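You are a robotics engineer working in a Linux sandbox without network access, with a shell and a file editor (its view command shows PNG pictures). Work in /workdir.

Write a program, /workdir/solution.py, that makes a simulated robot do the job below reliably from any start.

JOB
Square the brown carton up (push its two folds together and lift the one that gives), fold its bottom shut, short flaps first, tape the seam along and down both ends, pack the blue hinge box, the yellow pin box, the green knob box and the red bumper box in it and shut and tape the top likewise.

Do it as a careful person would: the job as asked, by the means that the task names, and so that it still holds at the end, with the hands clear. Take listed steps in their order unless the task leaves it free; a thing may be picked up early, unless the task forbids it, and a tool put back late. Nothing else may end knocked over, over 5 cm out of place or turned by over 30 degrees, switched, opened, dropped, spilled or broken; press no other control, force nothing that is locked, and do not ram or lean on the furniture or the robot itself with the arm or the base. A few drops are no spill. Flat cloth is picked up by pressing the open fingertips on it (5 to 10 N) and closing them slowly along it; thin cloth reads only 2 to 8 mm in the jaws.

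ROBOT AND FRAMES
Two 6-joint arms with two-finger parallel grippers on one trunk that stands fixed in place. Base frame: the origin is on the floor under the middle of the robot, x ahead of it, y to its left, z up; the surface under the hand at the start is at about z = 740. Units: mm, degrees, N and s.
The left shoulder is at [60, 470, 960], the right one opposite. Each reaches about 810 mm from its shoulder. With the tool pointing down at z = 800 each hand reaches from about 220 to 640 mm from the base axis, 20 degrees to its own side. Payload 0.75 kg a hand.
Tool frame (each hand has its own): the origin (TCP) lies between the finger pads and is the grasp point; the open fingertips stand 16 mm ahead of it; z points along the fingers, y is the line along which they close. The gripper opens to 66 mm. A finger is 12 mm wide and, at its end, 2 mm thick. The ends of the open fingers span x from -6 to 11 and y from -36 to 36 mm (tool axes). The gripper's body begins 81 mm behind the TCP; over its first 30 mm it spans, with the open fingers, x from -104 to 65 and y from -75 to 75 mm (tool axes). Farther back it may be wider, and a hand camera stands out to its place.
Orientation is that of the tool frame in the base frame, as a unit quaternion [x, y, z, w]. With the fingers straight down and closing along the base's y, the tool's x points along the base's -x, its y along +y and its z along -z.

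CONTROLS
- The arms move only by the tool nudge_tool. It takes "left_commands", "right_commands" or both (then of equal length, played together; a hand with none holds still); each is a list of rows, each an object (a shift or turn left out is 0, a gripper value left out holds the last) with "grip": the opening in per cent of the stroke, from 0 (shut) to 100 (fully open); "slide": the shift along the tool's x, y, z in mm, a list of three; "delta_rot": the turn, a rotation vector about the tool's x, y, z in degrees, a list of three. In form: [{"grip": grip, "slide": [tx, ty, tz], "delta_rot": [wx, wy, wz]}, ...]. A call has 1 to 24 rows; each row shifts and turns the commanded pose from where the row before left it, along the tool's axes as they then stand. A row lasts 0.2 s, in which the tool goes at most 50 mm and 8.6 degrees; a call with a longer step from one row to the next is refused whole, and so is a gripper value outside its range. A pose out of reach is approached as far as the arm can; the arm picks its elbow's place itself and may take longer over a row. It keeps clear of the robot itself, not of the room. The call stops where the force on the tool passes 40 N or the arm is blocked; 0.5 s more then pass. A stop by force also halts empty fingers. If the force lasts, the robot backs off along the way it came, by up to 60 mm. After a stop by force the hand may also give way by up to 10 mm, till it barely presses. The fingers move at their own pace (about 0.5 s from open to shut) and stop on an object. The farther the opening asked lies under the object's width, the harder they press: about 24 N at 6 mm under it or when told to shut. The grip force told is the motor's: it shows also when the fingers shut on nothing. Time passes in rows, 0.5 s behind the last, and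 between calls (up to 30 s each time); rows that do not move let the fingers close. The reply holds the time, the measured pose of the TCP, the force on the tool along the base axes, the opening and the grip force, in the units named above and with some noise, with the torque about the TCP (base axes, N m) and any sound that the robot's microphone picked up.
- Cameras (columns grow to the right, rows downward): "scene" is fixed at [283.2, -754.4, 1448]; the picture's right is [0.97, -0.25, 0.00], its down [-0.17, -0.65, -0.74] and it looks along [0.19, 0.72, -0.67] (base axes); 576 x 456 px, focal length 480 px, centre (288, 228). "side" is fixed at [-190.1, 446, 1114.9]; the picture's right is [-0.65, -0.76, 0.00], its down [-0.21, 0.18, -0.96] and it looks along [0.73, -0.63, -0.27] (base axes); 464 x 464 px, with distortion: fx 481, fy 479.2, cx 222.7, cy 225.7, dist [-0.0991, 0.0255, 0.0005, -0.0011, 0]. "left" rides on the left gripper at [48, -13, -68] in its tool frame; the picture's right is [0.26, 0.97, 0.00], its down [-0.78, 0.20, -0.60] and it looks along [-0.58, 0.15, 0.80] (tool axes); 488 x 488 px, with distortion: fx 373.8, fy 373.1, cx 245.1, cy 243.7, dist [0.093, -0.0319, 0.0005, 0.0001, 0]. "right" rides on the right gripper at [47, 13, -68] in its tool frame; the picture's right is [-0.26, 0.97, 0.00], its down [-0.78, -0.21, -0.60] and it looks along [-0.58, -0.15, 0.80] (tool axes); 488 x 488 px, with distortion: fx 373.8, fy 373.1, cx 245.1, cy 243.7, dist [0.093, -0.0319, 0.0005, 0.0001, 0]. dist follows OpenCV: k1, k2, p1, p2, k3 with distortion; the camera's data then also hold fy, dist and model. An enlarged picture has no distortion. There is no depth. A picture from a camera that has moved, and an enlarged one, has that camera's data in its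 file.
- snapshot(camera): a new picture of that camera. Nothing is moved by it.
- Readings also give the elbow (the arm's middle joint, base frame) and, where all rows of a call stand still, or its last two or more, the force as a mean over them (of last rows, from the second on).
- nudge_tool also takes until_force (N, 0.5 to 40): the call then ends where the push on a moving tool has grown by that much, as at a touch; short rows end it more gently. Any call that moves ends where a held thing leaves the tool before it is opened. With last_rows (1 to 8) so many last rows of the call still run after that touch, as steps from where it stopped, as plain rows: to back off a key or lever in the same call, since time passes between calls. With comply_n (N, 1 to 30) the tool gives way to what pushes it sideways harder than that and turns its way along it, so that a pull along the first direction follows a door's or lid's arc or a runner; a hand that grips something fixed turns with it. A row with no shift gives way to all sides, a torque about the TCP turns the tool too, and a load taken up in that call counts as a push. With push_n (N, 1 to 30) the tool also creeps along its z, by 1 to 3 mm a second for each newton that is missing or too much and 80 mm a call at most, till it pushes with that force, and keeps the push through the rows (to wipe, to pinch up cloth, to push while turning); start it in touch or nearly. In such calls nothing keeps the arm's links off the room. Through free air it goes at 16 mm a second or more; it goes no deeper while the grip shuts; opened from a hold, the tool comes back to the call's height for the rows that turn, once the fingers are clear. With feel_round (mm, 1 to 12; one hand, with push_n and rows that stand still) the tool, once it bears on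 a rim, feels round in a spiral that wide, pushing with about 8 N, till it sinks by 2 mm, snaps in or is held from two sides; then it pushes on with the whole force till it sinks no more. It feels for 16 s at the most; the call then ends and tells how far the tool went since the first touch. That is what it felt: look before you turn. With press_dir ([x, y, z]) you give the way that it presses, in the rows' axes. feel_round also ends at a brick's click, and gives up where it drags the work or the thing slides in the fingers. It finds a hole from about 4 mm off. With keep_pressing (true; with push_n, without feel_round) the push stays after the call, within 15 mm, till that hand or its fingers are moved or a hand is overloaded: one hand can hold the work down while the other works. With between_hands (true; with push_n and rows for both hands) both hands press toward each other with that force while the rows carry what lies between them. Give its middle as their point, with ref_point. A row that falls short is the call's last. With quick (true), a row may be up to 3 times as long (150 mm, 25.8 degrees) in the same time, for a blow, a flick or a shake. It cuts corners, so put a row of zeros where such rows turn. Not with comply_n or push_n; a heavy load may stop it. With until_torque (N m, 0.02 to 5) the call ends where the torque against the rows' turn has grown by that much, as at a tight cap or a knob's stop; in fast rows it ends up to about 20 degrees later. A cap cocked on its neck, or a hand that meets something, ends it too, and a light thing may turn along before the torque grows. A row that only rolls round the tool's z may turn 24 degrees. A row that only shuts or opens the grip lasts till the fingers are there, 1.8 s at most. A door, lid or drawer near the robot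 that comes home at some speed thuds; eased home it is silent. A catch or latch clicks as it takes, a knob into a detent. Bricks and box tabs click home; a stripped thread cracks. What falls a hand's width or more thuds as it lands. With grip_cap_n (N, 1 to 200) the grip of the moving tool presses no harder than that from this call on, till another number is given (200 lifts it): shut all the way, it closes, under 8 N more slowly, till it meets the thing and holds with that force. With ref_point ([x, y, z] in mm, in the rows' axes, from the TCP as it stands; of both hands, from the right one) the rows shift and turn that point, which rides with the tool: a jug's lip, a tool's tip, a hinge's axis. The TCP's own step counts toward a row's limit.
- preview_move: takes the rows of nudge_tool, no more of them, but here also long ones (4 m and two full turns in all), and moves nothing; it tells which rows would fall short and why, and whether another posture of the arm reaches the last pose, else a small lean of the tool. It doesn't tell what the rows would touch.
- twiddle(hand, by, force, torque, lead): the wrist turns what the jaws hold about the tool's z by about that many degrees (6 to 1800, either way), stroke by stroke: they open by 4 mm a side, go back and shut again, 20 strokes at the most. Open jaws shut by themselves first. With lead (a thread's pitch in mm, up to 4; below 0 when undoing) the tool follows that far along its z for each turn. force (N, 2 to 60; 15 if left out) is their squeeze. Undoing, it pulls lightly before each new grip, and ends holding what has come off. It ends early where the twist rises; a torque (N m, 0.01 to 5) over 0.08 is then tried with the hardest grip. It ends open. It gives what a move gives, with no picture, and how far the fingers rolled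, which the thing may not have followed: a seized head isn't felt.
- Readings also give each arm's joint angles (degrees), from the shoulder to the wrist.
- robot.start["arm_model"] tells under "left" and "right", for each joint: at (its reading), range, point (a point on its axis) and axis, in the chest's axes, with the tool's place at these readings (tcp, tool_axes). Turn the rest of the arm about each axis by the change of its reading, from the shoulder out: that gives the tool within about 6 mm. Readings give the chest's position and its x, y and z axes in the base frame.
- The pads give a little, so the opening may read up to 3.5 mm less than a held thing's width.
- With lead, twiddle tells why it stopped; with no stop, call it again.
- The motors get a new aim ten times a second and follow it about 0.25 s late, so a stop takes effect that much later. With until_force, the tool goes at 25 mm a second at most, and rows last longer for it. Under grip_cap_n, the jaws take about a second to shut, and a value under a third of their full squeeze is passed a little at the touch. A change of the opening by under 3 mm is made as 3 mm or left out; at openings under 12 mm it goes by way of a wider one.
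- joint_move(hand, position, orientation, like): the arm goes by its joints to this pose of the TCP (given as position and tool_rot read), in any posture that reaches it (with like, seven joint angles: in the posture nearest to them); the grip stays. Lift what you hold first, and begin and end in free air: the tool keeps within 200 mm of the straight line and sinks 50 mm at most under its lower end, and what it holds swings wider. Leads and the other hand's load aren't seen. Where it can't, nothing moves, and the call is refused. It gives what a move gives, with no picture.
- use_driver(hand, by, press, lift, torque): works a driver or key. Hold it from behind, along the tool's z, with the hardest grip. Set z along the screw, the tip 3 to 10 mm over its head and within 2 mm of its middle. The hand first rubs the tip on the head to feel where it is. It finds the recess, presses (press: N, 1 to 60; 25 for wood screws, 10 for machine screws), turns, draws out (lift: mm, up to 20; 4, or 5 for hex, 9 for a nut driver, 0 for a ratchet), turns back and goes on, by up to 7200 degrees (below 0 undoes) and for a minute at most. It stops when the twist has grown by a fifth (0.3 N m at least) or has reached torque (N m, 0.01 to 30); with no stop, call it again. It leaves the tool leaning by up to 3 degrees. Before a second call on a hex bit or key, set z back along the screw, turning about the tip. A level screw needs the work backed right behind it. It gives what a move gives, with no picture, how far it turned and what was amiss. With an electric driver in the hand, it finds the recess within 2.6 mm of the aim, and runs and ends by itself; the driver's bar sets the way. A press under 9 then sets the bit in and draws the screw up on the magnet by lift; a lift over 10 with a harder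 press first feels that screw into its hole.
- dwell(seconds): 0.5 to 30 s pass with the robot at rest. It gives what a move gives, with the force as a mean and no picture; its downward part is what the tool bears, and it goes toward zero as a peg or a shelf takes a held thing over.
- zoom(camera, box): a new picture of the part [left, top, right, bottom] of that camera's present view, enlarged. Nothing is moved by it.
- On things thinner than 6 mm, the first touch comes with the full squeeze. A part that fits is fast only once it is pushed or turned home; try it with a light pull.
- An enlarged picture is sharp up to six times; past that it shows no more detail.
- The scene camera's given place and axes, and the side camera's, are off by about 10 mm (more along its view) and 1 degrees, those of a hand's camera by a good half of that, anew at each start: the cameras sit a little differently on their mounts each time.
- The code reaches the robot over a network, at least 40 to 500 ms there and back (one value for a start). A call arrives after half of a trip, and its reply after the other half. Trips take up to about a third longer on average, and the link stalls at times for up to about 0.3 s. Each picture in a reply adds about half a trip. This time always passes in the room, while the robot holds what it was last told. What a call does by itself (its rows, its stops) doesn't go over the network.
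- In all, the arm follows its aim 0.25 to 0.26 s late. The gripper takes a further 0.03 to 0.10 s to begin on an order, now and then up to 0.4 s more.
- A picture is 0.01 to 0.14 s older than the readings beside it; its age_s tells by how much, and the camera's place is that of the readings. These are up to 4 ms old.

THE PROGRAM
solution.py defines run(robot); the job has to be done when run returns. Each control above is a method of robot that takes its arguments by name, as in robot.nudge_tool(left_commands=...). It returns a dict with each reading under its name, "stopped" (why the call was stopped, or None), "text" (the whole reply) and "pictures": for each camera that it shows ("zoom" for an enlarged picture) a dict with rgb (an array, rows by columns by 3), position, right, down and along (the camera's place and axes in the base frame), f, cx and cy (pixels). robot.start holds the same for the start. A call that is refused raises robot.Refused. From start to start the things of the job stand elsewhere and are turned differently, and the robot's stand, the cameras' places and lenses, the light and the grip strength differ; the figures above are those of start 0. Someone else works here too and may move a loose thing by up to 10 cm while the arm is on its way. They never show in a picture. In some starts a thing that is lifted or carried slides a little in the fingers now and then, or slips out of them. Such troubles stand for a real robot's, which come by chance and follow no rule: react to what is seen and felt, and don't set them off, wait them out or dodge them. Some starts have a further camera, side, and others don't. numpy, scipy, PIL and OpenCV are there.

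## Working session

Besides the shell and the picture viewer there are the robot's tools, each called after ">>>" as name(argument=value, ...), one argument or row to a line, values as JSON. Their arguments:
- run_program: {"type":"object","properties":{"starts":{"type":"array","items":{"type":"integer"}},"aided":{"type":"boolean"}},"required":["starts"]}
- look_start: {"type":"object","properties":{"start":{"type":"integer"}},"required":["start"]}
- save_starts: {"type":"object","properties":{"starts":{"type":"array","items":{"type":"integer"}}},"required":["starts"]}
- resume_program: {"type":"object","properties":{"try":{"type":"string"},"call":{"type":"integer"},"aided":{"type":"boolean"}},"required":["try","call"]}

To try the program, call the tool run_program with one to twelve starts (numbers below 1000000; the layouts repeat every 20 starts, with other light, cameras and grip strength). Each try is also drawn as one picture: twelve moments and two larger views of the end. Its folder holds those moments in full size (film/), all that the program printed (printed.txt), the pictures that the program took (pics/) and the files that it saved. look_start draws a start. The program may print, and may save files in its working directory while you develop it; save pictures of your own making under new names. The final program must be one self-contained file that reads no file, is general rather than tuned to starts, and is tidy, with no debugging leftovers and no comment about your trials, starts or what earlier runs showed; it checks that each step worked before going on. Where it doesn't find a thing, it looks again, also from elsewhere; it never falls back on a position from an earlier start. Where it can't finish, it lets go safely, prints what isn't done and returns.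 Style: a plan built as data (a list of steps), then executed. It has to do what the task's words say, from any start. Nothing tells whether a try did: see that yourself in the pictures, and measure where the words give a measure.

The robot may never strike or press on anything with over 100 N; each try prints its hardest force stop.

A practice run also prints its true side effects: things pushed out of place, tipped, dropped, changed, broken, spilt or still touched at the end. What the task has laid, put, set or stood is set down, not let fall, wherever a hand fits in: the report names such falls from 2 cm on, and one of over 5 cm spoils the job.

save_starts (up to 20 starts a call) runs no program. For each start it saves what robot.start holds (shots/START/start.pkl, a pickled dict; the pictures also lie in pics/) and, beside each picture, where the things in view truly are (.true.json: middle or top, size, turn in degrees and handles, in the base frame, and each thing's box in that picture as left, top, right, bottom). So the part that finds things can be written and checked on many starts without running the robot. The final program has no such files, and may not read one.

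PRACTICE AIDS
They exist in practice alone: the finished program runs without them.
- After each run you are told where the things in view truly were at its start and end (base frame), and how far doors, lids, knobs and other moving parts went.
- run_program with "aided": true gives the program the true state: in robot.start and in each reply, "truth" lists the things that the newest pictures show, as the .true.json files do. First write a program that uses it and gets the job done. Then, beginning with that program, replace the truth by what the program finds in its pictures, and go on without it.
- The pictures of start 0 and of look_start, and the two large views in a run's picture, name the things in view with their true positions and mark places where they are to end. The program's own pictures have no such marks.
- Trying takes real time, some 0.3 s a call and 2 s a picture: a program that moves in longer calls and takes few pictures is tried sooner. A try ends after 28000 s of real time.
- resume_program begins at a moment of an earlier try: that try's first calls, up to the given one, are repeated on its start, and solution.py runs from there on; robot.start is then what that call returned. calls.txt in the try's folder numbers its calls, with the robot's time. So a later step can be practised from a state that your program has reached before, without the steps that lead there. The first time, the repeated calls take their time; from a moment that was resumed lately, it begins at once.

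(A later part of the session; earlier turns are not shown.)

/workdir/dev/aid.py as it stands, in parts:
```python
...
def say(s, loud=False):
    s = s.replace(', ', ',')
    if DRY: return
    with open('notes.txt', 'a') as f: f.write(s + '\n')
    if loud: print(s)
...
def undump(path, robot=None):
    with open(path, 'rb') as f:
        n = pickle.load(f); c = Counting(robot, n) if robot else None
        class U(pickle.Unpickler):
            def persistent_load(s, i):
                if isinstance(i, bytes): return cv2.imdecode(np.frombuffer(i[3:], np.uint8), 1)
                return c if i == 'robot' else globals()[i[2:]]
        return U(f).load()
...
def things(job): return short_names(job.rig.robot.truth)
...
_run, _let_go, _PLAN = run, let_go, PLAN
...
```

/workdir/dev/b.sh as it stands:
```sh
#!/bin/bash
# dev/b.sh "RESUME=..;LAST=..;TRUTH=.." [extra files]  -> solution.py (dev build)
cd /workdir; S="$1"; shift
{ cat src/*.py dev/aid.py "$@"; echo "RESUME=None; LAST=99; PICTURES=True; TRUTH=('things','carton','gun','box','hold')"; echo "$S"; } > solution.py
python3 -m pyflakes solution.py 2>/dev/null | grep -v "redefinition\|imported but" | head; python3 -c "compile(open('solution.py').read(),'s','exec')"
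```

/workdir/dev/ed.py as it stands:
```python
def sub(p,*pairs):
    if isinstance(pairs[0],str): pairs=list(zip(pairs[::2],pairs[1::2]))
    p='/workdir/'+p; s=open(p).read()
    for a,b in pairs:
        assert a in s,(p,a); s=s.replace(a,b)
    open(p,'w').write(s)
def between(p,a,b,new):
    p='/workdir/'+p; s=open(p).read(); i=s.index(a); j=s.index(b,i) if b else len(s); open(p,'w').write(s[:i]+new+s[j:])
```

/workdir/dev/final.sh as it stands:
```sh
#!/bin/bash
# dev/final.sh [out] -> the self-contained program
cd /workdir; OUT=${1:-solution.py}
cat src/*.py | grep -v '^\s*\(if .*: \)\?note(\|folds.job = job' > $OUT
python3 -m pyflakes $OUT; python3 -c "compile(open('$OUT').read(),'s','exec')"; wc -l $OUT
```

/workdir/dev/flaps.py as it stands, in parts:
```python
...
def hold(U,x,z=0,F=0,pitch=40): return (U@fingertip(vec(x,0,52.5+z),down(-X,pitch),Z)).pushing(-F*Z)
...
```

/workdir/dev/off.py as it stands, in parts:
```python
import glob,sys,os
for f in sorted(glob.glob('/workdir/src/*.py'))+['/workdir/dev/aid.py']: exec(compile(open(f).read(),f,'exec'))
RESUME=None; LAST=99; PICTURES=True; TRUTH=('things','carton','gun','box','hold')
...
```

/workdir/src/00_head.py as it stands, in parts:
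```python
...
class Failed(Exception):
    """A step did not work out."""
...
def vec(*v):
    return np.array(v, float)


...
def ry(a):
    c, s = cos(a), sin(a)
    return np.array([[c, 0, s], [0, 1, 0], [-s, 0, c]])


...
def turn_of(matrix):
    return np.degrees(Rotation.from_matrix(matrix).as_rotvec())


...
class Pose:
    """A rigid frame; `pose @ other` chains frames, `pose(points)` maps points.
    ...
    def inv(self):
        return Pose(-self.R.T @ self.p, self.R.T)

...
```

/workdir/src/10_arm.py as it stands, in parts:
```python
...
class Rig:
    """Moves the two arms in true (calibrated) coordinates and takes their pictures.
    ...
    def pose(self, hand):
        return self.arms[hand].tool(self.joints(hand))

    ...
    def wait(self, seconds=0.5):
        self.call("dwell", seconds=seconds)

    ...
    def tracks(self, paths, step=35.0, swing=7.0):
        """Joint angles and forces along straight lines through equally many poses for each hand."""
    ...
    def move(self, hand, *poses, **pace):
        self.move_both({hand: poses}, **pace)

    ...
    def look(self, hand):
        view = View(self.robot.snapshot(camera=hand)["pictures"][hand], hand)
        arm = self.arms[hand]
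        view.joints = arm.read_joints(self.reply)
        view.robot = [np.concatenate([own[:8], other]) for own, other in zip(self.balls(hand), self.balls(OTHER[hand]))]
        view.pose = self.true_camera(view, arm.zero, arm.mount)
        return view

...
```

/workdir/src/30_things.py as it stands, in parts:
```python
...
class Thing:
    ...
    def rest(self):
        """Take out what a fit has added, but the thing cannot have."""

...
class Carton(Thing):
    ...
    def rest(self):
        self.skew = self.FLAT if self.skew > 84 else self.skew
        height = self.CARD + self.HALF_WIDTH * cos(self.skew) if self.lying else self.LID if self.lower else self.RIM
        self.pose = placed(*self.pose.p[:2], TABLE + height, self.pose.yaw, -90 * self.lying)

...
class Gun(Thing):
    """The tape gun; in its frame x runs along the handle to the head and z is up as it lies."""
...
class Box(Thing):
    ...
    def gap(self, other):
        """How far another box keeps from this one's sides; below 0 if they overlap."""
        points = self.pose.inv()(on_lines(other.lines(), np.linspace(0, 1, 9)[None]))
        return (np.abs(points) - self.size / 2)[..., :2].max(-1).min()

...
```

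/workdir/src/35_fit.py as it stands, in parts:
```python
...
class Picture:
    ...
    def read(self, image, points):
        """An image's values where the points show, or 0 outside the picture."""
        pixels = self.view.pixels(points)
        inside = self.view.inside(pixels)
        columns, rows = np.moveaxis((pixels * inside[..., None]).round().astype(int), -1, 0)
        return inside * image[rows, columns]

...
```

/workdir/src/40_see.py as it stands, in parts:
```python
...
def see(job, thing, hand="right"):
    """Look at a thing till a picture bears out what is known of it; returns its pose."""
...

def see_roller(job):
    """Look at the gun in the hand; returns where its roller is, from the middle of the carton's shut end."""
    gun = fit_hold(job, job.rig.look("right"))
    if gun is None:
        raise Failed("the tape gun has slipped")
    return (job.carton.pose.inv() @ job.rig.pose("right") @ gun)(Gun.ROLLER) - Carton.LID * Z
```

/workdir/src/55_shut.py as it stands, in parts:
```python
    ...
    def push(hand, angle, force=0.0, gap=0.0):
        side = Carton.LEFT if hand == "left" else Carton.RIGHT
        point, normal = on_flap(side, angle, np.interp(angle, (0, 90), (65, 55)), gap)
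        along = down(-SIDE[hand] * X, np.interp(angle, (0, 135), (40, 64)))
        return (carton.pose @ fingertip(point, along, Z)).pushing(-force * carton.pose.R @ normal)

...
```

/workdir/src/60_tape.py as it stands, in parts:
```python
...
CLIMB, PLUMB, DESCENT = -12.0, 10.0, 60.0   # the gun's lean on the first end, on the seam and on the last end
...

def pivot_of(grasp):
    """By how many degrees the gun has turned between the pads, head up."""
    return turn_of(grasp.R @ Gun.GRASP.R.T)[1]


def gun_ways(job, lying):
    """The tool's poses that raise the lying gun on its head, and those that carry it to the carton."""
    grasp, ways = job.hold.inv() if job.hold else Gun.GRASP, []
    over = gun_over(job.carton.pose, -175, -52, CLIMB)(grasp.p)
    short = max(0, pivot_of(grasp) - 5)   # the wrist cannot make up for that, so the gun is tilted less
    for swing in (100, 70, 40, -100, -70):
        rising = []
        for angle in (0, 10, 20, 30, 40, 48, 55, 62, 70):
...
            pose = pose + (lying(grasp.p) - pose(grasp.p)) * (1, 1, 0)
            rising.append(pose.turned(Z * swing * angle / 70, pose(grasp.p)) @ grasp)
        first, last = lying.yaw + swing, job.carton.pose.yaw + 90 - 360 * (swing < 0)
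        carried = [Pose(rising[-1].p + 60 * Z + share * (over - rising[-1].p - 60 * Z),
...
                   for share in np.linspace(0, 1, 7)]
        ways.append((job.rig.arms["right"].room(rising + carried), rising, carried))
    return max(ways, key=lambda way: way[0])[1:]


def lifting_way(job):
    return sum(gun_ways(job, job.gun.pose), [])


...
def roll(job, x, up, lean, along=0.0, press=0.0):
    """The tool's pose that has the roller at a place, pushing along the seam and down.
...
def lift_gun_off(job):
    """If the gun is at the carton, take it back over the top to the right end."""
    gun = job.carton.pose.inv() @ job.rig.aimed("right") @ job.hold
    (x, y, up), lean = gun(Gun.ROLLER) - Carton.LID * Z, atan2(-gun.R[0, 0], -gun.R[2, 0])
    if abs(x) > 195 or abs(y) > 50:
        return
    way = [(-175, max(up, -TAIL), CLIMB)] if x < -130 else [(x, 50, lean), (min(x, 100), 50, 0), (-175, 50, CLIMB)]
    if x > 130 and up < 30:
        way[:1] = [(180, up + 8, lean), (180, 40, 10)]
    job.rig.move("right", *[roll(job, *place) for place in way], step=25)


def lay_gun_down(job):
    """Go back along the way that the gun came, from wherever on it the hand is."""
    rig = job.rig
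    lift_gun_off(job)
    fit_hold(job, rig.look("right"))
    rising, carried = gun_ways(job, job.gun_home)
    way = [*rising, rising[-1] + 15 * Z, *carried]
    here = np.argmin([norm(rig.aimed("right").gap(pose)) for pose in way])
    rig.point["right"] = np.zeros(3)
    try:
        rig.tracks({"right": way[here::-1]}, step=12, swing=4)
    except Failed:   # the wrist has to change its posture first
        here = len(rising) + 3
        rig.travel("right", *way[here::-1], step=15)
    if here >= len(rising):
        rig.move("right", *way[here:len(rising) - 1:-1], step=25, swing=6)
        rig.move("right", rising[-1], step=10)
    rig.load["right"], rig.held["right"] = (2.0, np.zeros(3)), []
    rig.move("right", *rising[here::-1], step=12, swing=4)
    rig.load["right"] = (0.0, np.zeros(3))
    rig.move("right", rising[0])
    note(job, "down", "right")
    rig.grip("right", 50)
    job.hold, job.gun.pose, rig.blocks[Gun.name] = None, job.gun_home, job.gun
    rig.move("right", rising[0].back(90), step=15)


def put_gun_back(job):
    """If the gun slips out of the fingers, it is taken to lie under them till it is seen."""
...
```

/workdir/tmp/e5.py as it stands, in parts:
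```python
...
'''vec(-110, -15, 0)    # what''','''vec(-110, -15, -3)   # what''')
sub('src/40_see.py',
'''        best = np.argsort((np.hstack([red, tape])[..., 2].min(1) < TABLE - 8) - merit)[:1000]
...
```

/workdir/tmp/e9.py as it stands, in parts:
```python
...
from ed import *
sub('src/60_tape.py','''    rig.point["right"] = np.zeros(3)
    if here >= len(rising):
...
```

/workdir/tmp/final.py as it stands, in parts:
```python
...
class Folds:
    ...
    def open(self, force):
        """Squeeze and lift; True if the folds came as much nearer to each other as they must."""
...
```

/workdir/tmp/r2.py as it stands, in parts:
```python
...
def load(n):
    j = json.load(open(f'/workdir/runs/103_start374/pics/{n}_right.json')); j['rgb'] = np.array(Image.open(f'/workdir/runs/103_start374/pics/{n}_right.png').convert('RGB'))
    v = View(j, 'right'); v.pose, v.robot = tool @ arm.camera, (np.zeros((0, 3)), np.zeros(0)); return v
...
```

```bash
cd /workdir && cat > tmp/e10.py <<'E'
import sys; sys.path.insert(0,'/workdir/dev')
from ed import *
sub('src/60_tape.py','''def pivot_of(grasp):
    """By how many degrees the gun has turned between the pads, head up."""
    return turn_of(grasp.R @ Gun.GRASP.R.T)[1]


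''','','''    rig = job.rig
    lift_gun_off(job)
''','''    rig, grasp = job.rig, job.hold.inv()
    job.hold = Pose(grasp.p, ry(min(pivot_of(grasp), 12)) @ Gun.GRASP.R).inv()   # as far as the wrist can follow
    lift_gun_off(job)
''','''   # the wrist cannot make up for that, so the gun is tilted less''','''   # to spare the wrist, the gun is tilted less by this''')
sub('src/40_see.py','''def see_roller(job):''','''def pivot_of(grasp):
    """By how many degrees the gun has turned between the pads, head up."""
    return turn_of(grasp.R @ Gun.GRASP.R.T)[1]


def see_roller(job):''','''    if gun is None:
        raise Failed("the tape gun has slipped")''','''    if gun is None or abs(pivot_of(job.hold.inv())) > 18:
        raise Failed("the tape gun has slipped")''')
E
python3 tmp/e10.py; cat > tmp/q11.py <<'E'
exec(open('/workdir/dev/off.py').read())
def play(self,tracks):
    for h,t in tracks.items():
        self.aim[h]=t[-1][0]-self.arms[h].zero; self.push[h]=np.zeros(3); LOG.extend(q for q,_ in t)
Rig.joints=lambda s,h:s.aim[h]+s.arms[h].zero; Rig.play=play; Rig.look=lambda s,h:None; Rig.grip=lambda s,*a,**k:22
_tr=Rig.travel
def travel(s,*a,**k): T.append(1); _tr(s,*a,**k)
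Rig.travel=travel
def fit_hold(job,v): job.hold=TRUE
note=lambda *a:None
H=lambda p:Pose(Gun.GRASP.p+vec(6,0,14),ry(p)@Gun.GRASP.R).inv()
for f in sorted(glob.glob('/workdir/runs/10[0-4]_start*/10.ck'))[:9]+sorted(glob.glob('/workdir/runs/104_start*/32.ck'))[:5]:
    out=[]
    for before,pivot in ((0,-30),(-18,-18),(18,18),(0,30),(18,30),(18,45)):
      s=''
      for places in ([(-175,-45,CLIMB)],[(-112,30,PLUMB),(-45,12,PLUMB)],[(-112,30,PLUMB),(112,12,PLUMB)],[(-112,30,PLUMB),(112,12,PLUMB),(150,24,35),(132,-45,60)]):
        job,_=undump(f); rig=job.rig; LOG=[]; T=[]
        job.hold=H(before); TRUE=H(pivot); done=True
        for p in places:
            try: rig.move('right',roll(job,*p),step=8)
            except Failed: done=False; break
        job.hold=TRUE
        try: lay_gun_down(job); s+='t' if T else '.' if done else ','
        except Failed as w: s+='X' if done else 'x'
      out.append(f'{before},{pivot}:{s}')
    print(f[-18:],*out)
E
python3 tmp/q11.py; diff -r old/src18 src
```

```text
s/101_start0/10.ck 0,-30:.... -18,-18:.... 18,18:.... 0,30:.... 18,30:.... 18,45:....
104_start374/10.ck 0,-30:.... -18,-18:.... 18,18:.... 0,30:.... 18,30:.... 18,45:....
104_start416/10.ck 0,-30:.... -18,-18:.... 18,18:.... 0,30:.... 18,30:.... 18,45:....
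104_start521/10.ck 0,-30:.... -18,-18:.... 18,18:.... 0,30:.... 18,30:.... 18,45:....
104_start542/10.ck 0,-30:.... -18,-18:.... 18,18:.... 0,30:.... 18,30:.... 18,45:....
104_start563/10.ck 0,-30:.... -18,-18:.... 18,18:.... 0,30:.... 18,30:.... 18,45:....
104_start584/10.ck 0,-30:.... -18,-18:.... 18,18:.... 0,30:.... 18,30:.... 18,45:....
104_start605/10.ck 0,-30:.... -18,-18:.... 18,18:.... 0,30:.... 18,30:.... 18,45:....
104_start626/10.ck 0,-30:.... -18,-18:.... 18,18:.... 0,30:.... 18,30:.... 18,45:....
104_start374/32.ck 0,-30:.... -18,-18:.... 18,18:.... 0,30:.... 18,30:.... 18,45:....
104_start416/32.ck 0,-30:.... -18,-18:.... 18,18:.... 0,30:.... 18,30:.... 18,45:....
104_start521/32.ck 0,-30:.... -18,-18:.... 18,18:.... 0,30:.... 18,30:.... 18,45:....
104_start542/32.ck 0,-30:.... -18,-18:.... 18,18:.... 0,30:.... 18,30:.... 18,45:....
104_start563/32.ck 0,-30:.... -18,-18:.... 18,18:.... 0,30:.... 18,30:.... 18,45:....
diff -r old/src18/40_see.py src/40_see.py
238a239,243
> def pivot_of(grasp):
>     """By how many degrees the gun has turned between the pads, head up."""
>     return turn_of(grasp.R @ Gun.GRASP.R.T)[1]
> 
> 
242c247
<     if gun is None:
---
>     if gun is None or abs(pivot_of(job.hold.inv())) > 18:
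diff -r old/src18/60_tape.py src/60_tape.py
18a19
>     short = max(0, pivot_of(grasp) - 5)   # to spare the wrist, the gun is tilted less by this
22c23
<             pose = lying.turned(lying.R[:, 1] * angle, lying(Gun.NOSE))
---
>             pose = lying.turned(lying.R[:, 1] * angle * (1 - short / 70), lying(Gun.NOSE))
27c28
<                         axes(rz(first + (last - first) * (0.1 + 0.9 * share)) @ X, x=-Z) @ grasp.R)
---
>                         axes(rz(first + (last - first) * (0.1 + 0.9 * share)) @ X, x=-Z) @ ry(-short) @ grasp.R)
91c92,93
< def take_gun(job):
---
> def lift_gun(job):
>     """Bring the gun to the carton; True if it has stayed well between the fingers."""
102c104
<     rig.load["right"] = (2.0, np.zeros(3))
---
>     gripped, rig.load["right"] = job.hold.inv(), (2.0, np.zeros(3))
108a111,120
>     grasp = job.hold.inv()
>     return grasp.p[2] - gripped.p[2] < 9 and abs(pivot_of(grasp)) < 13
> 
> 
> def take_gun(job):
>     """If the gun slides toward the fingertips, it is laid down and gripped anew."""
>     for _ in range(3):
>         put_gun_back(job)
>         if lift_gun(job):
>             return
247c259,260
<     rig = job.rig
---
>     rig, grasp = job.rig, job.hold.inv()
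>     job.hold = Pose(grasp.p, ry(min(pivot_of(grasp), 12)) @ Gun.GRASP.R).inv()   # as far as the wrist can follow
253a267,271
>     try:
>         rig.tracks({"right": way[here::-1]}, step=12, swing=4)
>     except Failed:   # the wrist has to change its posture first
>         here = len(rising) + 3
>         rig.travel("right", *way[here::-1], step=15)
diff -r old/src18/90_plan.py src/90_plan.py
37a38
>     put_gun_back(job)   # the hand opens for a look
```

```bash
cd /workdir && cat > tmp/e11.py <<'E'
import sys; sys.path.insert(0,'/workdir/dev')
from ed import *
sub('src/60_tape.py','''ry(min(pivot_of(grasp), 12)) @ Gun.GRASP.R).inv()   # as far as the wrist can follow''','''ry(np.clip(pivot_of(grasp), -12, 12)) @ Gun.GRASP.R).inv()   # the wrist's share of it''',
'''if abs(x) > 195 or abs(y) > 50:''','''if abs(x) > 195 or abs(y) > 100:''',
'''    rig, grasp = job.rig, job.hold.inv()
    job.hold = Pose(grasp.p, ry(np.clip(pivot_of(grasp), -12, 12)) @ Gun.GRASP.R).inv()   # the wrist's share of it
''','''    rig, grasp = job.rig, job.hold.inv()
    pivot = np.clip(pivot_of(grasp), -12, 12)   # over the carton, the wrist cannot make up for more
    job.hold = Pose(grasp.p, ry(pivot) @ Gun.GRASP.R).inv()
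''')
E
python3 tmp/e11.py; python3 tmp/q11.py | grep -c '[Xxt,]\.\|:[Xxt,]'; cat > tmp/p19.py <<'E'
# drill: lay down a gun that has slid and pivoted in the fingers
def gun_truth(job):
    t = things(job).get('red tape gun'); return f"true {t['centre']} yaw{t['yaw']} tilt{t['tilt']}" if t else 'true ?'
def odd_lift(job, pivot, dz):
    rig, gun = job.rig, job.gun
    odd = Pose(Gun.GRASP.p + vec(6, 0, dz), ry(pivot) @ Gun.GRASP.R)
    def choose():
        job.hold = odd.inv(); way = lifting_way(job); job.hold = None; return odd, way
    take(job, 'right', gun, choose, 50, 200); gun.rest()
    job.gun_home = job.gun_home or gun.pose
    job.hold = odd.inv(); rising, carried = gun_ways(job, gun.pose); rig.wait(); fit_hold(job, rig.look('right'))
    rig.load['right'] = (2.0, np.zeros(3))
    rig.move('right', *rising[1:], step=12, swing=4)
    rig.load['right'] = (Gun.WEIGHT, job.hold(Gun.BALANCE))
    rig.move('right', *carried, step=20, swing=6)
    fit_hold(job, rig.look('right')); say(f'carried: pivot {pivot_of(job.hold.inv()):.0f} z {job.hold.inv().p[2]:.0f}', True)
    real = job.hold; job.hold = Pose(real.inv().p, Gun.GRASP.R).inv()
    rig.move('right', roll(job, -175, 50, CLIMB), roll(job, -45, 45, PLUMB), step=20); job.hold = real
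    rig.robot.peak = 0
    put_gun_back(job); say(f'laid #{rig.robot.n} peak {rig.robot.peak:.0f}', True)
    see(job, gun); say(f'gap {np.round(gun.pose.gap(job.gun_home))} {gun_truth(job)}', True)
def drill(job):
    for pivot, dz in ((33, 6),):
        try: odd_lift(job, pivot, dz)
        except Failed as why: say(f'DRILL FAILED {why}', True); _let_go(job)
    global take
    real_take, n = take, [0]
    def shallow(job, hand, thing, choose, *a):
        n[0] += 1
        if n[0] > 1: return real_take(job, hand, thing, choose, *a)
        return real_take(job, hand, thing, lambda: (Gun.GRASP + 14 * Z, choose()[1]), *a)
    take = shallow
E
dev/b.sh "RESUME='104_start605/09';LAST=16;MAXFAIL=2;PICTURES=False;PATCH='drill(job)'" tmp/p19.py
```

```text
0
```

>>> resume_program(
  try="104_start605",
  call=221,
  aided=true,
)

```text
start 605: the program ran to its end; ended at 649 s after 124 calls; force stops 0; side effects: none; picture: runs/120_start605/film.png
truly, at the start (base frame, mm): brown carton middle [431.0, -179.0, 742.0], turned -107.0 degrees; blue hinge box middle [412.0, 192.0, 769.0], turned -97.0 degrees; brown carton inside top [388.0, -166.0, 828.0], turned -107.0 degrees; yellow pin box middle [397.0, 78.0, 764.0], turned -97.0 degrees; green knob box middle [502.0, 181.0, 769.0], turned -97.0 degrees; red bumper box middle [487.0, 66.0, 761.0], turned -97.0 degrees; brown carton left bottom flap middle [356.0, -119.0, 749.0], turned to 0.0 degrees (shut 90.0, open 0.0); brown carton front bottom flap middle [341.0, -151.0, 742.0], turned to 0.0 degrees (shut 90.0, open 0.0); brown carton left wall middle [441.0, -146.0, 749.0], turned to 2.0 degrees (shut 90.0, open 0.0); spares board middle [450.0, 132.0, 744.0], turned -97.0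 degrees; brown carton back bottom flap middle [291.0, -314.0, 752.0], turned to 0.0 degrees (shut 90.0, open 0.0); brown carton back wall middle [381.0, -342.0, 752.0], turned to 178.0 degrees (shut 90.0, open 0.0); brown carton right bottom flap middle [284.0, -348.0, 745.0], turned to -0.0 degrees (shut 90.0, open 0.0); brown carton left top flap middle [527.0, -173.0, 749.0], turned to 0.0 degrees (shut 90.0, open 0.0); brown carton front top flap middle [521.0, -207.0, 742.0], turned to 0.0 degrees (shut 90.0, open 0.0); brown carton right wall middle [370.0, -375.0, 745.0], turned to 2.0 degrees (shut 90.0, open 0.0)
truly, at the end (base frame, mm): brown carton middle [312.0, -243.0, 876.0], turned -52.0 degrees; blue hinge box middle [412.0, 192.0, 769.0], turned -97.0 degrees; brown carton inside top [380.0, -189.0, 921.0], turned -52.0 degrees; yellow pin box middle [291.0, 85.0, 755.0], turned -82.0 degrees; green knob box middle [502.0, 180.0, 769.0], turned -97.0 degrees; red bumper box middle [487.0, 66.0, 761.0], turned -97.0 degrees; red tape gun middle [475.0, -563.0, 769.0], turned 1.0 degrees; brown carton right wall middle [458.0, -286.0, 876.0], turned to 88.0 degrees (shut 90.0, open 0.0); brown carton right top flap middle [458.0, -286.0, 787.0], turned to -0.0 degrees (shut 90.0, open 0.0); brown carton front bottom flap middle [346.0, -216.0, 927.0], turned to 90.2 degrees (shut 90.0, open 0.0); brown carton back bottom flap middle [418.0, -166.0, 927.0], turned to 90.3 degrees (shut 90.0, open 0.0); carton leaflet middle [728.0, -196.0, 873.0], turned -86.0 degrees; brown carton back wall middle [452.0, -139.0, 876.0], turned to 92.0 degrees (shut 90.0, open 0.0); spares board middle [450.0, 132.0, 744.0], turned -97.0 degrees; brown carton front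 top flap middle [314.0, -242.0, 783.0], turned to 2.2 degrees (shut 90.0, open 0.0)
truly, parts that move: brown carton left bottom flap turns from 90 (shut) to 0 (open) degrees: 0 at the start, 0 to 90 on the way, 90 at the end; brown carton front bottom flap turns from 90 (shut) to 0 (open) degrees: 0 at the start, 0 to 90.3 on the way, 90.2 at the end; brown carton left wall turns from 90 (shut) to 0 (open) degrees: 2 at the start, 2 to 88 on the way, 88 at the end; brown carton back bottom flap turns from 90 (shut) to 0 (open) degrees: 0 at the start, 0 to 90.3 on the way, 90.3 at the end; brown carton back wall turns from 90 (shut) to 0 (open) degrees: 178 at the start, 92 to 178 on the way, 92 at the end; brown carton right bottom flap turns from 90 (shut) to 0 (open) degrees: -0 at the start, -0 to 90 on the way, 90 at the end; brown carton left top flap turns from 90 (shut) to 0 (open) degrees: 0 at the start, 0 to 0 on the way, 0 at the end; brown carton front top flap turns from 90 (shut) to 0 (open) degrees: 0 at the start, 0 to 5.4 on the way, 2.2 at the end
carried: pivot 38 z 2
laid #251 peak 28
gap [5. 1.] true ?
end 345 [382, -191, 876] yaw129 k2 u[90, 90, 90, 90]
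```

```bash
cd /workdir; grep -v "^   #" runs/120_start605/notes.txt | sed -E 's/ Le\[.*\| roller/ | roller/; s/ Re\[.*\| roller/ | roller/' | cut -c1-150 | head -70
```

```text
#224 saw tape q0.31 at[469,-569,769] -0 moved[0,1] -0
#233 glance tape True q0.24 moved[0,1,0] 0 err[-7,-6,0] 0.2
#234 at the thing Le[-4,-3,5] f[0,1,-21] w66 Re[-1,3,-1] f[-4,0,2] w50 | d[1,-6,0] r[0,0,0] k2 u[90,90,90,90]
#235 gripped 21.7 Le[-4,-3,4] f[0,1,-21] w66 Re[-1,3,-1] f[-5,0,3] w22 | d[1,-6,0] r[0,0,0] k2 u[90,90,90,90]
#237 hold[-41,-15,5] phi86 tw2 roller[-476,74,-134] | roller[-474,75,-160] lean90
#241 hold[-41,-15,2] phi83 tw1 roller[-206,100,-44] | roller[-207,87,-51] lean0
carried: pivot 38 z 2
#244 hold[-39,-15,-4] phi75 tw0 roller[-173,59,61] | roller[-174,61,57] lean-12
#249 down | roller[-473,67,-158] lean90
laid #251 peak 28
#255 saw tape q0.32 at[473,-567,769] 1 moved[5,1] 1
gap [5. 1.] true ?
== 9 take the tape gun
#258 saw tape q0.31 at[473,-566,769] 1 moved[0,0] -0
#267 glance tape True q0.29 moved[0,-2,4] 0 err[-6,-8,4] -0.5
#268 at the thing Le[-3,-2,5] f[0,0,-19] w66 Re[1,2,1] f[6,-2,-5] w50 | d[1,-6,0] r[0,0,0] k2 u[90,90,90,90]
#269 gripped 21.7 Le[-3,-2,5] f[0,0,-19] w66 Re[1,0,1] f[4,-1,-6] w22 | d[1,-6,0] r[0,0,0] k2 u[90,90,90,90]
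#271 hold[-42,-15,14] phi46 tw1 roller[-476,67,-151] | roller[-474,68,-159] lean90
#274 hold[-41,-15,14] phi51 tw1 roller[-290,132,-165] | roller[-295,142,-170] lean-24
#277 hold[-41,-15,14] phi51 tw1 roller[-207,5,-63] | roller[-210,-1,-65] lean0
-- 10.ck call 278 61s peak22 [381,-192,876] yaw128 k2 u[90,90,90,90]
== 10 tape the bottom's first end
#284 hold[-41,-15,14] phi51 tw-8 roller[-130,14,-35] | roller[-137,0,-39] lean-12
#285 wall top | roller[-137,-1,-5] lean-12
-- 11.ck call 287 26s peak28 [381,-191,876] yaw128 k2 u[90,90,90,90]
== 11 tape the bottom's seam
#289 hold[-43,-15,14] phi52 tw-0 roller[-119,1,28] | roller[-114,-2,25] lean11
#294 hold[-42,-15,14] phi52 tw-0 roller[-115,0,15] | roller[-112,-4,12] lean12
#296 hold[-42,-15,14] phi52 tw-0 roller[-50,3,15] | roller[-48,1,12] lean12
#297 left off | roller[-47,0,12] lean11
#303 hold[-43,-15,14] phi52 tw-0 roller[23,-4,15] | roller[25,-5,12] lean12
#305 hold[-42,-15,14] phi52 tw-0 roller[105,-4,16] | roller[107,-7,12] lean12
#305 rolled | roller[107,-7,12] lean12
-- 12.ck call 306 49s peak27 [381,-191,876] yaw128 k2 u[90,90,90,90]
== 12 tape the bottom's last end
#309 hold[-42,-15,14] phi52 tw-0 roller[151,-1,-3] | roller[153,-2,-4] lean63
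#311 hold[-42,-15,14] phi52 tw-0 roller[152,-2,-9] | roller[153,-2,-10] lean63
#313 hold[-42,-15,14] phi52 tw9 roller[133,-2,-16] | roller[135,-5,-17] lean60
#315 hold[-42,-15,14] phi52 tw9 roller[133,-3,-43] | roller[135,-6,-44] lean60
#316 cut | roller[139,-4,-44] lean32
-- 13.ck call 320 49s peak28 [382,-191,876] yaw129 k2 u[90,90,90,90]
== 13 put the tape gun back
#322 hold[-45,-15,15] phi55 tw1 roller[-170,11,47] | roller[-168,9,44] lean-12
#328 down | roller[-472,77,-159] lean90
-- 14.ck call 331 33s peak12 [382,-191,876] yaw129 k2 u[90,90,90,90]
== 14 check the bottom's tape
#335 saw carton q0.30 at[379,-196,876] 128 moved[3,-2] -0 err[-3,-6,0] -0.5 k2/2 u[90,90,90,90]/[90,90,90,90]
   tape True [33,33,30,28,27,23,23,23]
   tape True [37,34,35,36,34]
#339 saw carton q0.30 at[378,-192,876] 128 moved[-1,4] 0 err[-4,-1,0] -0.5 k2/2 u[90,90,90,90]/[90,90,90,90]
   tape True [37,39,38,39,39,40,41,41]
   tape True [39,38,37,37,39]
-- 15.ck call 341 15s peak12 [382,-191,876] yaw129 k2 u[90,90,90,90]
== 15 see that the tape gun lies where it did
#344 saw tape q0.31 at[468,-569,769] 0 moved[0,-1] 0 err[-7,-6,0] -0.7
#344 gun back 1 mm 0 deg Re[-2,-2,2] f[-1,0,0] w66 | d[-2,-4,0] r[0,0,1] k2 u[90,90,90,90]
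-- 16.ck call 345 5s peak15 [382,-191,876] yaw129 k2 u[90,90,90,90]
```

```bash
cd /workdir && dev/final.sh 2>&1 | tail -3; python3 dev/unused.py solution.py; echo "--greps"; grep -n "open(\|truth\|note(\|pickle\|TODO" solution.py; awk 'length>120' solution.py | wc -l; wc -l solution.py; cp solution.py final_v5.py; diff final_v4.py final_v5.py
```

```text
python3.13: No module named pyflakes
2535 solution.py
unused def run 2527
--greps
0
2535 solution.py
1468a1469,1473
> def pivot_of(grasp):
>     """By how many degrees the gun has turned between the pads, head up."""
>     return turn_of(grasp.R @ Gun.GRASP.R.T)[1]
> 
> 
1472c1477
<     if gun is None:
---
>     if gun is None or abs(pivot_of(job.hold.inv())) > 18:
1991a1997
>     short = max(0, pivot_of(grasp) - 5)   # to spare the wrist, the gun is tilted less by this
1995c2001
<             pose = lying.turned(lying.R[:, 1] * angle, lying(Gun.NOSE))
---
>             pose = lying.turned(lying.R[:, 1] * angle * (1 - short / 70), lying(Gun.NOSE))
2000c2006
<                         axes(rz(first + (last - first) * (0.1 + 0.9 * share)) @ X, x=-Z) @ grasp.R)
---
>                         axes(rz(first + (last - first) * (0.1 + 0.9 * share)) @ X, x=-Z) @ ry(-short) @ grasp.R)
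2063c2069,2070
< def take_gun(job):
---
> def lift_gun(job):
>     """Bring the gun to the carton; True if it has stayed well between the fingers."""
2074c2081
<     rig.load["right"] = (2.0, np.zeros(3))
---
>     gripped, rig.load["right"] = job.hold.inv(), (2.0, np.zeros(3))
2080a2088,2097
>     grasp = job.hold.inv()
>     return grasp.p[2] - gripped.p[2] < 9 and abs(pivot_of(grasp)) < 13
> 
> 
> def take_gun(job):
>     """If the gun slides toward the fingertips, it is laid down and gripped anew."""
>     for _ in range(3):
>         put_gun_back(job)
>         if lift_gun(job):
>             return
2205c2222
<     if abs(x) > 195 or abs(y) > 50:
---
>     if abs(x) > 195 or abs(y) > 100:
2215c2232,2234
<     rig = job.rig
---
>     rig, grasp = job.rig, job.hold.inv()
>     pivot = np.clip(pivot_of(grasp), -12, 12)   # over the carton, the wrist cannot make up for more
>     job.hold = Pose(grasp.p, ry(pivot) @ Gun.GRASP.R).inv()
2221a2241,2245
>     try:
>         rig.tracks({"right": way[here::-1]}, step=12, swing=4)
>     except Failed:   # the wrist has to change its posture first
>         here = len(rising) + 3
>         rig.travel("right", *way[here::-1], step=15)
2429a2454
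>     put_gun_back(job)   # the hand opens for a look
```

>>> run_program(
  starts=[1277,1298,1319,1340,1361,1382,1403,1424,1445,1466,1487,1512],
)

```text
start 1277: the program ran to its end; ended at 1547 s after 706 calls; force stops 0; side effects: none; picture: runs/121_start1277/film.png
truly, at the start (base frame, mm): brown carton middle [440.0, -150.0, 742.0], turned -90.0 degrees; blue hinge box middle [395.0, 180.0, 769.0], turned -90.0 degrees; brown carton inside top [395.0, -150.0, 828.0], turned -90.0 degrees; yellow pin box middle [395.0, 65.0, 764.0], turned -90.0 degrees; green knob box middle [485.0, 180.0, 769.0], turned -90.0 degrees; red bumper box middle [485.0, 65.0, 761.0], turned -90.0 degrees; brown carton back bottom flap middle [346.0, -320.0, 752.0], turned to 0.0 degrees (shut 90.0, open 0.0); brown carton front bottom flap middle [346.0, -150.0, 742.0], turned to 0.0 degrees (shut 90.0, open 0.0); brown carton left bottom flap middle [350.0, -115.0, 749.0], turned to 0.0 degrees (shut 90.0, open 0.0); brown carton back wall middle [440.0, -320.0, 752.0], turned to 178.0 degrees (shut 90.0, open 0.0); brown carton right bottom flap middle [350.0, -355.0, 745.0], turned to -0.0 degrees (shut 90.0, open 0.0); spares board middle [440.0, 125.0, 744.0], turned -90.0 degrees; brown carton left wall middle [440.0, -115.0, 749.0], turned to 2.0 degrees (shut 90.0, open 0.0); brown carton right wall middle [440.0, -355.0, 745.0], turned to 2.0 degrees (shut 90.0, open 0.0); brown carton back top flap middle [534.0, -320.0, 752.0], turned to 0.0 degrees (shut 90.0, open 0.0); brown carton front top flap middle [534.0, -150.0, 742.0], turned to 0.0 degrees (shut 90.0, open 0.0)
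truly, at the end (base frame, mm): brown carton middle [460.0, -148.0, 792.0], turned -50.0 degrees; blue hinge box middle [409.0, -164.0, 766.0], turned -49.0 degrees; brown carton inside top [394.0, -205.0, 748.0], turned -50.0 degrees; yellow pin box middle [412.0, -278.0, 762.0], turned -47.0 degrees; green knob box middle [353.0, -206.0, 766.0], turned -51.0 degrees; red bumper box middle [462.0, -231.0, 760.0], turned -50.0 degrees; red tape gun middle [470.0, -549.0, 769.0], turned 11.0 degrees; spares board middle [440.0, 125.0, 744.0], turned -90.0 degrees; brown carton right wall middle [474.0, -299.0, 792.0], turned to 88.5 degrees (shut 90.0, open 0.0); brown carton right top flap middle [445.0, -267.0, 839.0], turned to 90.0 degrees (shut 90.0, open 0.0)
truly, parts that move: brown carton back bottom flap turns from 90 (shut) to 0 (open) degrees: 0 at the start, 0 to 90.4 on the way, 90 at the end; brown carton front bottom flap turns from 90 (shut) to 0 (open) degrees: 0 at the start, -0.3 to 90.3 on the way, 90 at the end; brown carton left bottom flap turns from 90 (shut) to 0 (open) degrees: 0 at the start, 0 to 129.2 on the way, 89.7 at the end; brown carton back wall turns from 90 (shut) to 0 (open) degrees: 178 at the start, 45 to 178 on the way, 91.5 at the end; brown carton right bottom flap turns from 90 (shut) to 0 (open) degrees: -0 at the start, -0 to 132.8 on the way, 89.7 at the end; brown carton left wall turns from 90 (shut) to 0 (open) degrees: 2 at the start, 2 to 135 on the way, 88.5 at the end; brown carton right wall turns from 90 (shut) to 0 (open) degrees: 2 at the start, 2 to 135 on the way, 88.5 at the end; brown carton back top flap turns from 90 (shut) to 0 (open) degrees: 0 at the start, -7 to 90.3 on the way, 90.2 at the end
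Done: the carton is packed and taped at both ends.

start 1298: the program ran to its end; ended at 1482 s after 701 calls; force stops 0; side effects: none; picture: runs/121_start1298/film.png
truly, at the start (base frame, mm): brown carton middle [440.0, -150.0, 742.0], turned -90.0 degrees; blue hinge box middle [395.0, 180.0, 769.0], turned -90.0 degrees; brown carton inside top [395.0, -150.0, 828.0], turned -90.0 degrees; yellow pin box middle [395.0, 65.0, 764.0], turned -90.0 degrees; green knob box middle [485.0, 180.0, 769.0], turned -90.0 degrees; red bumper box middle [485.0, 65.0, 761.0], turned -90.0 degrees; spares board middle [440.0, 125.0, 744.0], turned -90.0 degrees; brown carton front bottom flap middle [346.0, -150.0, 742.0], turned to 0.0 degrees (shut 90.0, open 0.0); brown carton left bottom flap middle [350.0, -115.0, 749.0], turned to 0.0 degrees (shut 90.0, open 0.0); brown carton left wall middle [440.0, -115.0, 749.0], turned to 2.0 degrees (shut 90.0, open 0.0); brown carton back bottom flap middle [346.0, -320.0, 752.0], turned to 0.0 degrees (shut 90.0, open 0.0); brown carton back wall middle [440.0, -320.0, 752.0], turned to 178.0 degrees (shut 90.0, open 0.0); brown carton right bottom flap middle [350.0, -355.0, 745.0], turned to -0.0 degrees (shut 90.0, open 0.0); brown carton left top flap middle [530.0, -115.0, 749.0], turned to 0.0 degrees (shut 90.0, open 0.0); brown carton right wall middle [440.0, -355.0, 745.0], turned to 2.0 degrees (shut 90.0, open 0.0); brown carton front top flap middle [534.0, -150.0, 742.0], turned to 0.0 degrees (shut 90.0, open 0.0)
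truly, at the end (base frame, mm): brown carton middle [451.0, -152.0, 792.0], turned -50.0 degrees; blue hinge box middle [390.0, -162.0, 767.0], turned -51.0 degrees; brown carton inside top [385.0, -208.0, 748.0], turned -50.0 degrees; yellow pin box middle [392.0, -280.0, 762.0], turned -43.0 degrees; green knob box middle [339.0, -208.0, 766.0], turned -51.0 degrees; red bumper box middle [446.0, -235.0, 760.0], turned -50.0 degrees; red tape gun middle [468.0, -551.0, 769.0], turned 11.0 degrees; brown carton right top flap middle [435.0, -266.0, 839.0], turned to 90.0 degrees (shut 90.0, open 0.0); brown carton right wall middle [461.0, -300.0, 792.0], turned to 91.7 degrees (shut 90.0, open 0.0); brown carton back top flap middle [348.0, -232.0, 843.0], turned to 90.2 degrees (shut 90.0, open 0.0); brown carton front top flap middle [418.0, -180.0, 843.0], turned to 90.3 degrees (shut 90.0, open 0.0); brown carton right bottom flap middle [435.0, -266.0, 745.0], turned to 89.7 degrees (shut 90.0, open 0.0); carton leaflet middle [720.0, -230.0, 873.0], turned -90.0 degrees; brown carton back wall middle [315.0, -260.0, 792.0], turned to 88.3 degrees (shut 90.0, open 0.0); brown carton back bottom flap middle [348.0, -232.0, 742.0], turned to 90.0 degrees (shut 90.0, open 0.0); brown carton left top flap middle [332.0, -147.0, 839.0], turned to 90.0 degrees (shut 90.0, open 0.0)
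truly, parts that move: brown carton front bottom flap turns from 90 (shut) to 0 (open) degrees: 0 at the start, -0.2 to 90.3 on the way, 90 at the end; brown carton left bottom flap turns from 90 (shut) to 0 (open) degrees: 0 at the start, 0 to 126.4 on the way, 89.7 at the end; brown carton left wall turns from 90 (shut) to 0 (open) degrees: 2 at the start, 2 to 135 on the way, 91.7 at the end; brown carton back bottom flap turns from 90 (shut) to 0 (open) degrees: 0 at the start, 0 to 90.4 on the way, 90 at the end; brown carton back wall turns from 90 (shut) to 0 (open) degrees: 178 at the start, 45 to 178 on the way, 88.3 at the end; brown carton right bottom flap turns from 90 (shut) to 0 (open) degrees: -0 at the start, -0 to 132.9 on the way, 89.7 at the end; brown carton left top flap turns from 90 (shut) to 0 (open) degrees: 0 at the start, -0.6 to 125 on the way, 90 at the end; brown carton right wall turns from 90 (shut) to 0 (open) degrees: 2 at the start, 2 to 135 on the way, 91.7 at the end
Done: the carton is packed and taped at both ends.

start 1319: the program ran to its end; ended at 1382 s after 706 calls; force stops 0; side effects: none; picture: runs/121_start1319/film.png
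truly, at the start (base frame, mm): brown carton middle [440.0, -150.0, 742.0], turned -90.0 degrees; blue hinge box middle [395.0, 180.0, 769.0], turned -90.0 degrees; brown carton inside top [395.0, -150.0, 828.0], turned -90.0 degrees; yellow pin box middle [395.0, 65.0, 764.0], turned -90.0 degrees; green knob box middle [485.0, 180.0, 769.0], turned -90.0 degrees; red bumper box middle [485.0, 65.0, 761.0], turned -90.0 degrees; spares board middle [440.0, 125.0, 744.0], turned -90.0 degrees; brown carton left bottom flap middle [350.0, -115.0, 749.0], turned to 0.0 degrees (shut 90.0, open 0.0); brown carton front bottom flap middle [346.0, -150.0, 742.0], turned to 0.0 degrees (shut 90.0, open 0.0); brown carton left wall middle [440.0, -115.0, 749.0], turned to 2.0 degrees (shut 90.0, open 0.0); brown carton left top flap middle [530.0, -115.0, 749.0], turned to 0.0 degrees (shut 90.0, open 0.0); brown carton back bottom flap middle [346.0, -320.0, 752.0], turned to 0.0 degrees (shut 90.0, open 0.0); brown carton right bottom flap middle [350.0, -355.0, 745.0], turned to -0.0 degrees (shut 90.0, open 0.0); brown carton front top flap middle [534.0, -150.0, 742.0], turned to 0.0 degrees (shut 90.0, open 0.0); brown carton back wall middle [440.0, -320.0, 752.0], turned to 178.0 degrees (shut 90.0, open 0.0)
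truly, at the end (base frame, mm): brown carton middle [454.0, -146.0, 792.0], turned -50.0 degrees; blue hinge box middle [395.0, -158.0, 767.0], turned -48.0 degrees; brown carton inside top [388.0, -202.0, 748.0], turned -50.0 degrees; yellow pin box middle [402.0, -279.0, 762.0], turned -46.0 degrees; green knob box middle [350.0, -205.0, 766.0], turned -51.0 degrees; red bumper box middle [452.0, -232.0, 760.0], turned -51.0 degrees; red tape gun middle [473.0, -555.0, 769.0], turned 9.0 degrees; brown carton right wall middle [467.0, -297.0, 792.0], turned to 88.8 degrees (shut 90.0, open 0.0); brown carton back top flap middle [356.0, -232.0, 843.0], turned to 90.2 degrees (shut 90.0, open 0.0); brown carton front top flap middle [421.0, -174.0, 843.0], turned to 90.3 degrees (shut 90.0, open 0.0); brown carton right bottom flap middle [439.0, -264.0, 745.0], turned to 89.7 degrees (shut 90.0, open 0.0); carton leaflet middle [720.0, -230.0, 873.0], turned -90.0 degrees; brown carton back wall middle [323.0, -260.0, 792.0], turned to 91.2 degrees (shut 90.0, open 0.0); brown carton back bottom flap middle [356.0, -232.0, 742.0], turned to 90.0 degrees (shut 90.0, open 0.0); brown carton left top flap middle [339.0, -142.0, 839.0], turned to 90.0 degrees (shut 90.0, open 0.0); brown carton front bottom flap middle [421.0, -174.0, 742.0], turned to 90.0 degrees (shut 90.0, open 0.0)
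truly, parts that move: brown carton left bottom flap turns from 90 (shut) to 0 (open) degrees: 0 at the start, 0 to 126.3 on the way, 89.7 at the end; brown carton front bottom flap turns from 90 (shut) to 0 (open) degrees: 0 at the start, -0.1 to 90.3 on the way, 90 at the end; brown carton left wall turns from 90 (shut) to 0 (open) degrees: 2 at the start, 2 to 135 on the way, 88.8 at the end; brown carton left top flap turns from 90 (shut) to 0 (open) degrees: 0 at the start, 0 to 125.1 on the way, 90 at the end; brown carton back bottom flap turns from 90 (shut) to 0 (open) degrees: 0 at the start, -0.1 to 90.4 on the way, 90 at the end; brown carton right bottom flap turns from 90 (shut) to 0 (open) degrees: -0 at the start, -0 to 132.6 on the way, 89.7 at the end; brown carton front top flap turns from 90 (shut) to 0 (open) degrees: 0 at the start, -3.1 to 90.5 on the way, 90.3 at the end; brown carton back wall turns from 90 (shut) to 0 (open) degrees: 178 at the start, 45 to 178 on the way, 91.2 at the end
Done: the carton is packed and taped at both ends.

start 1340: the program ran to its end; ended at 1450 s after 768 calls; force stops 0; side effects: none; picture: runs/121_start1340/film.png
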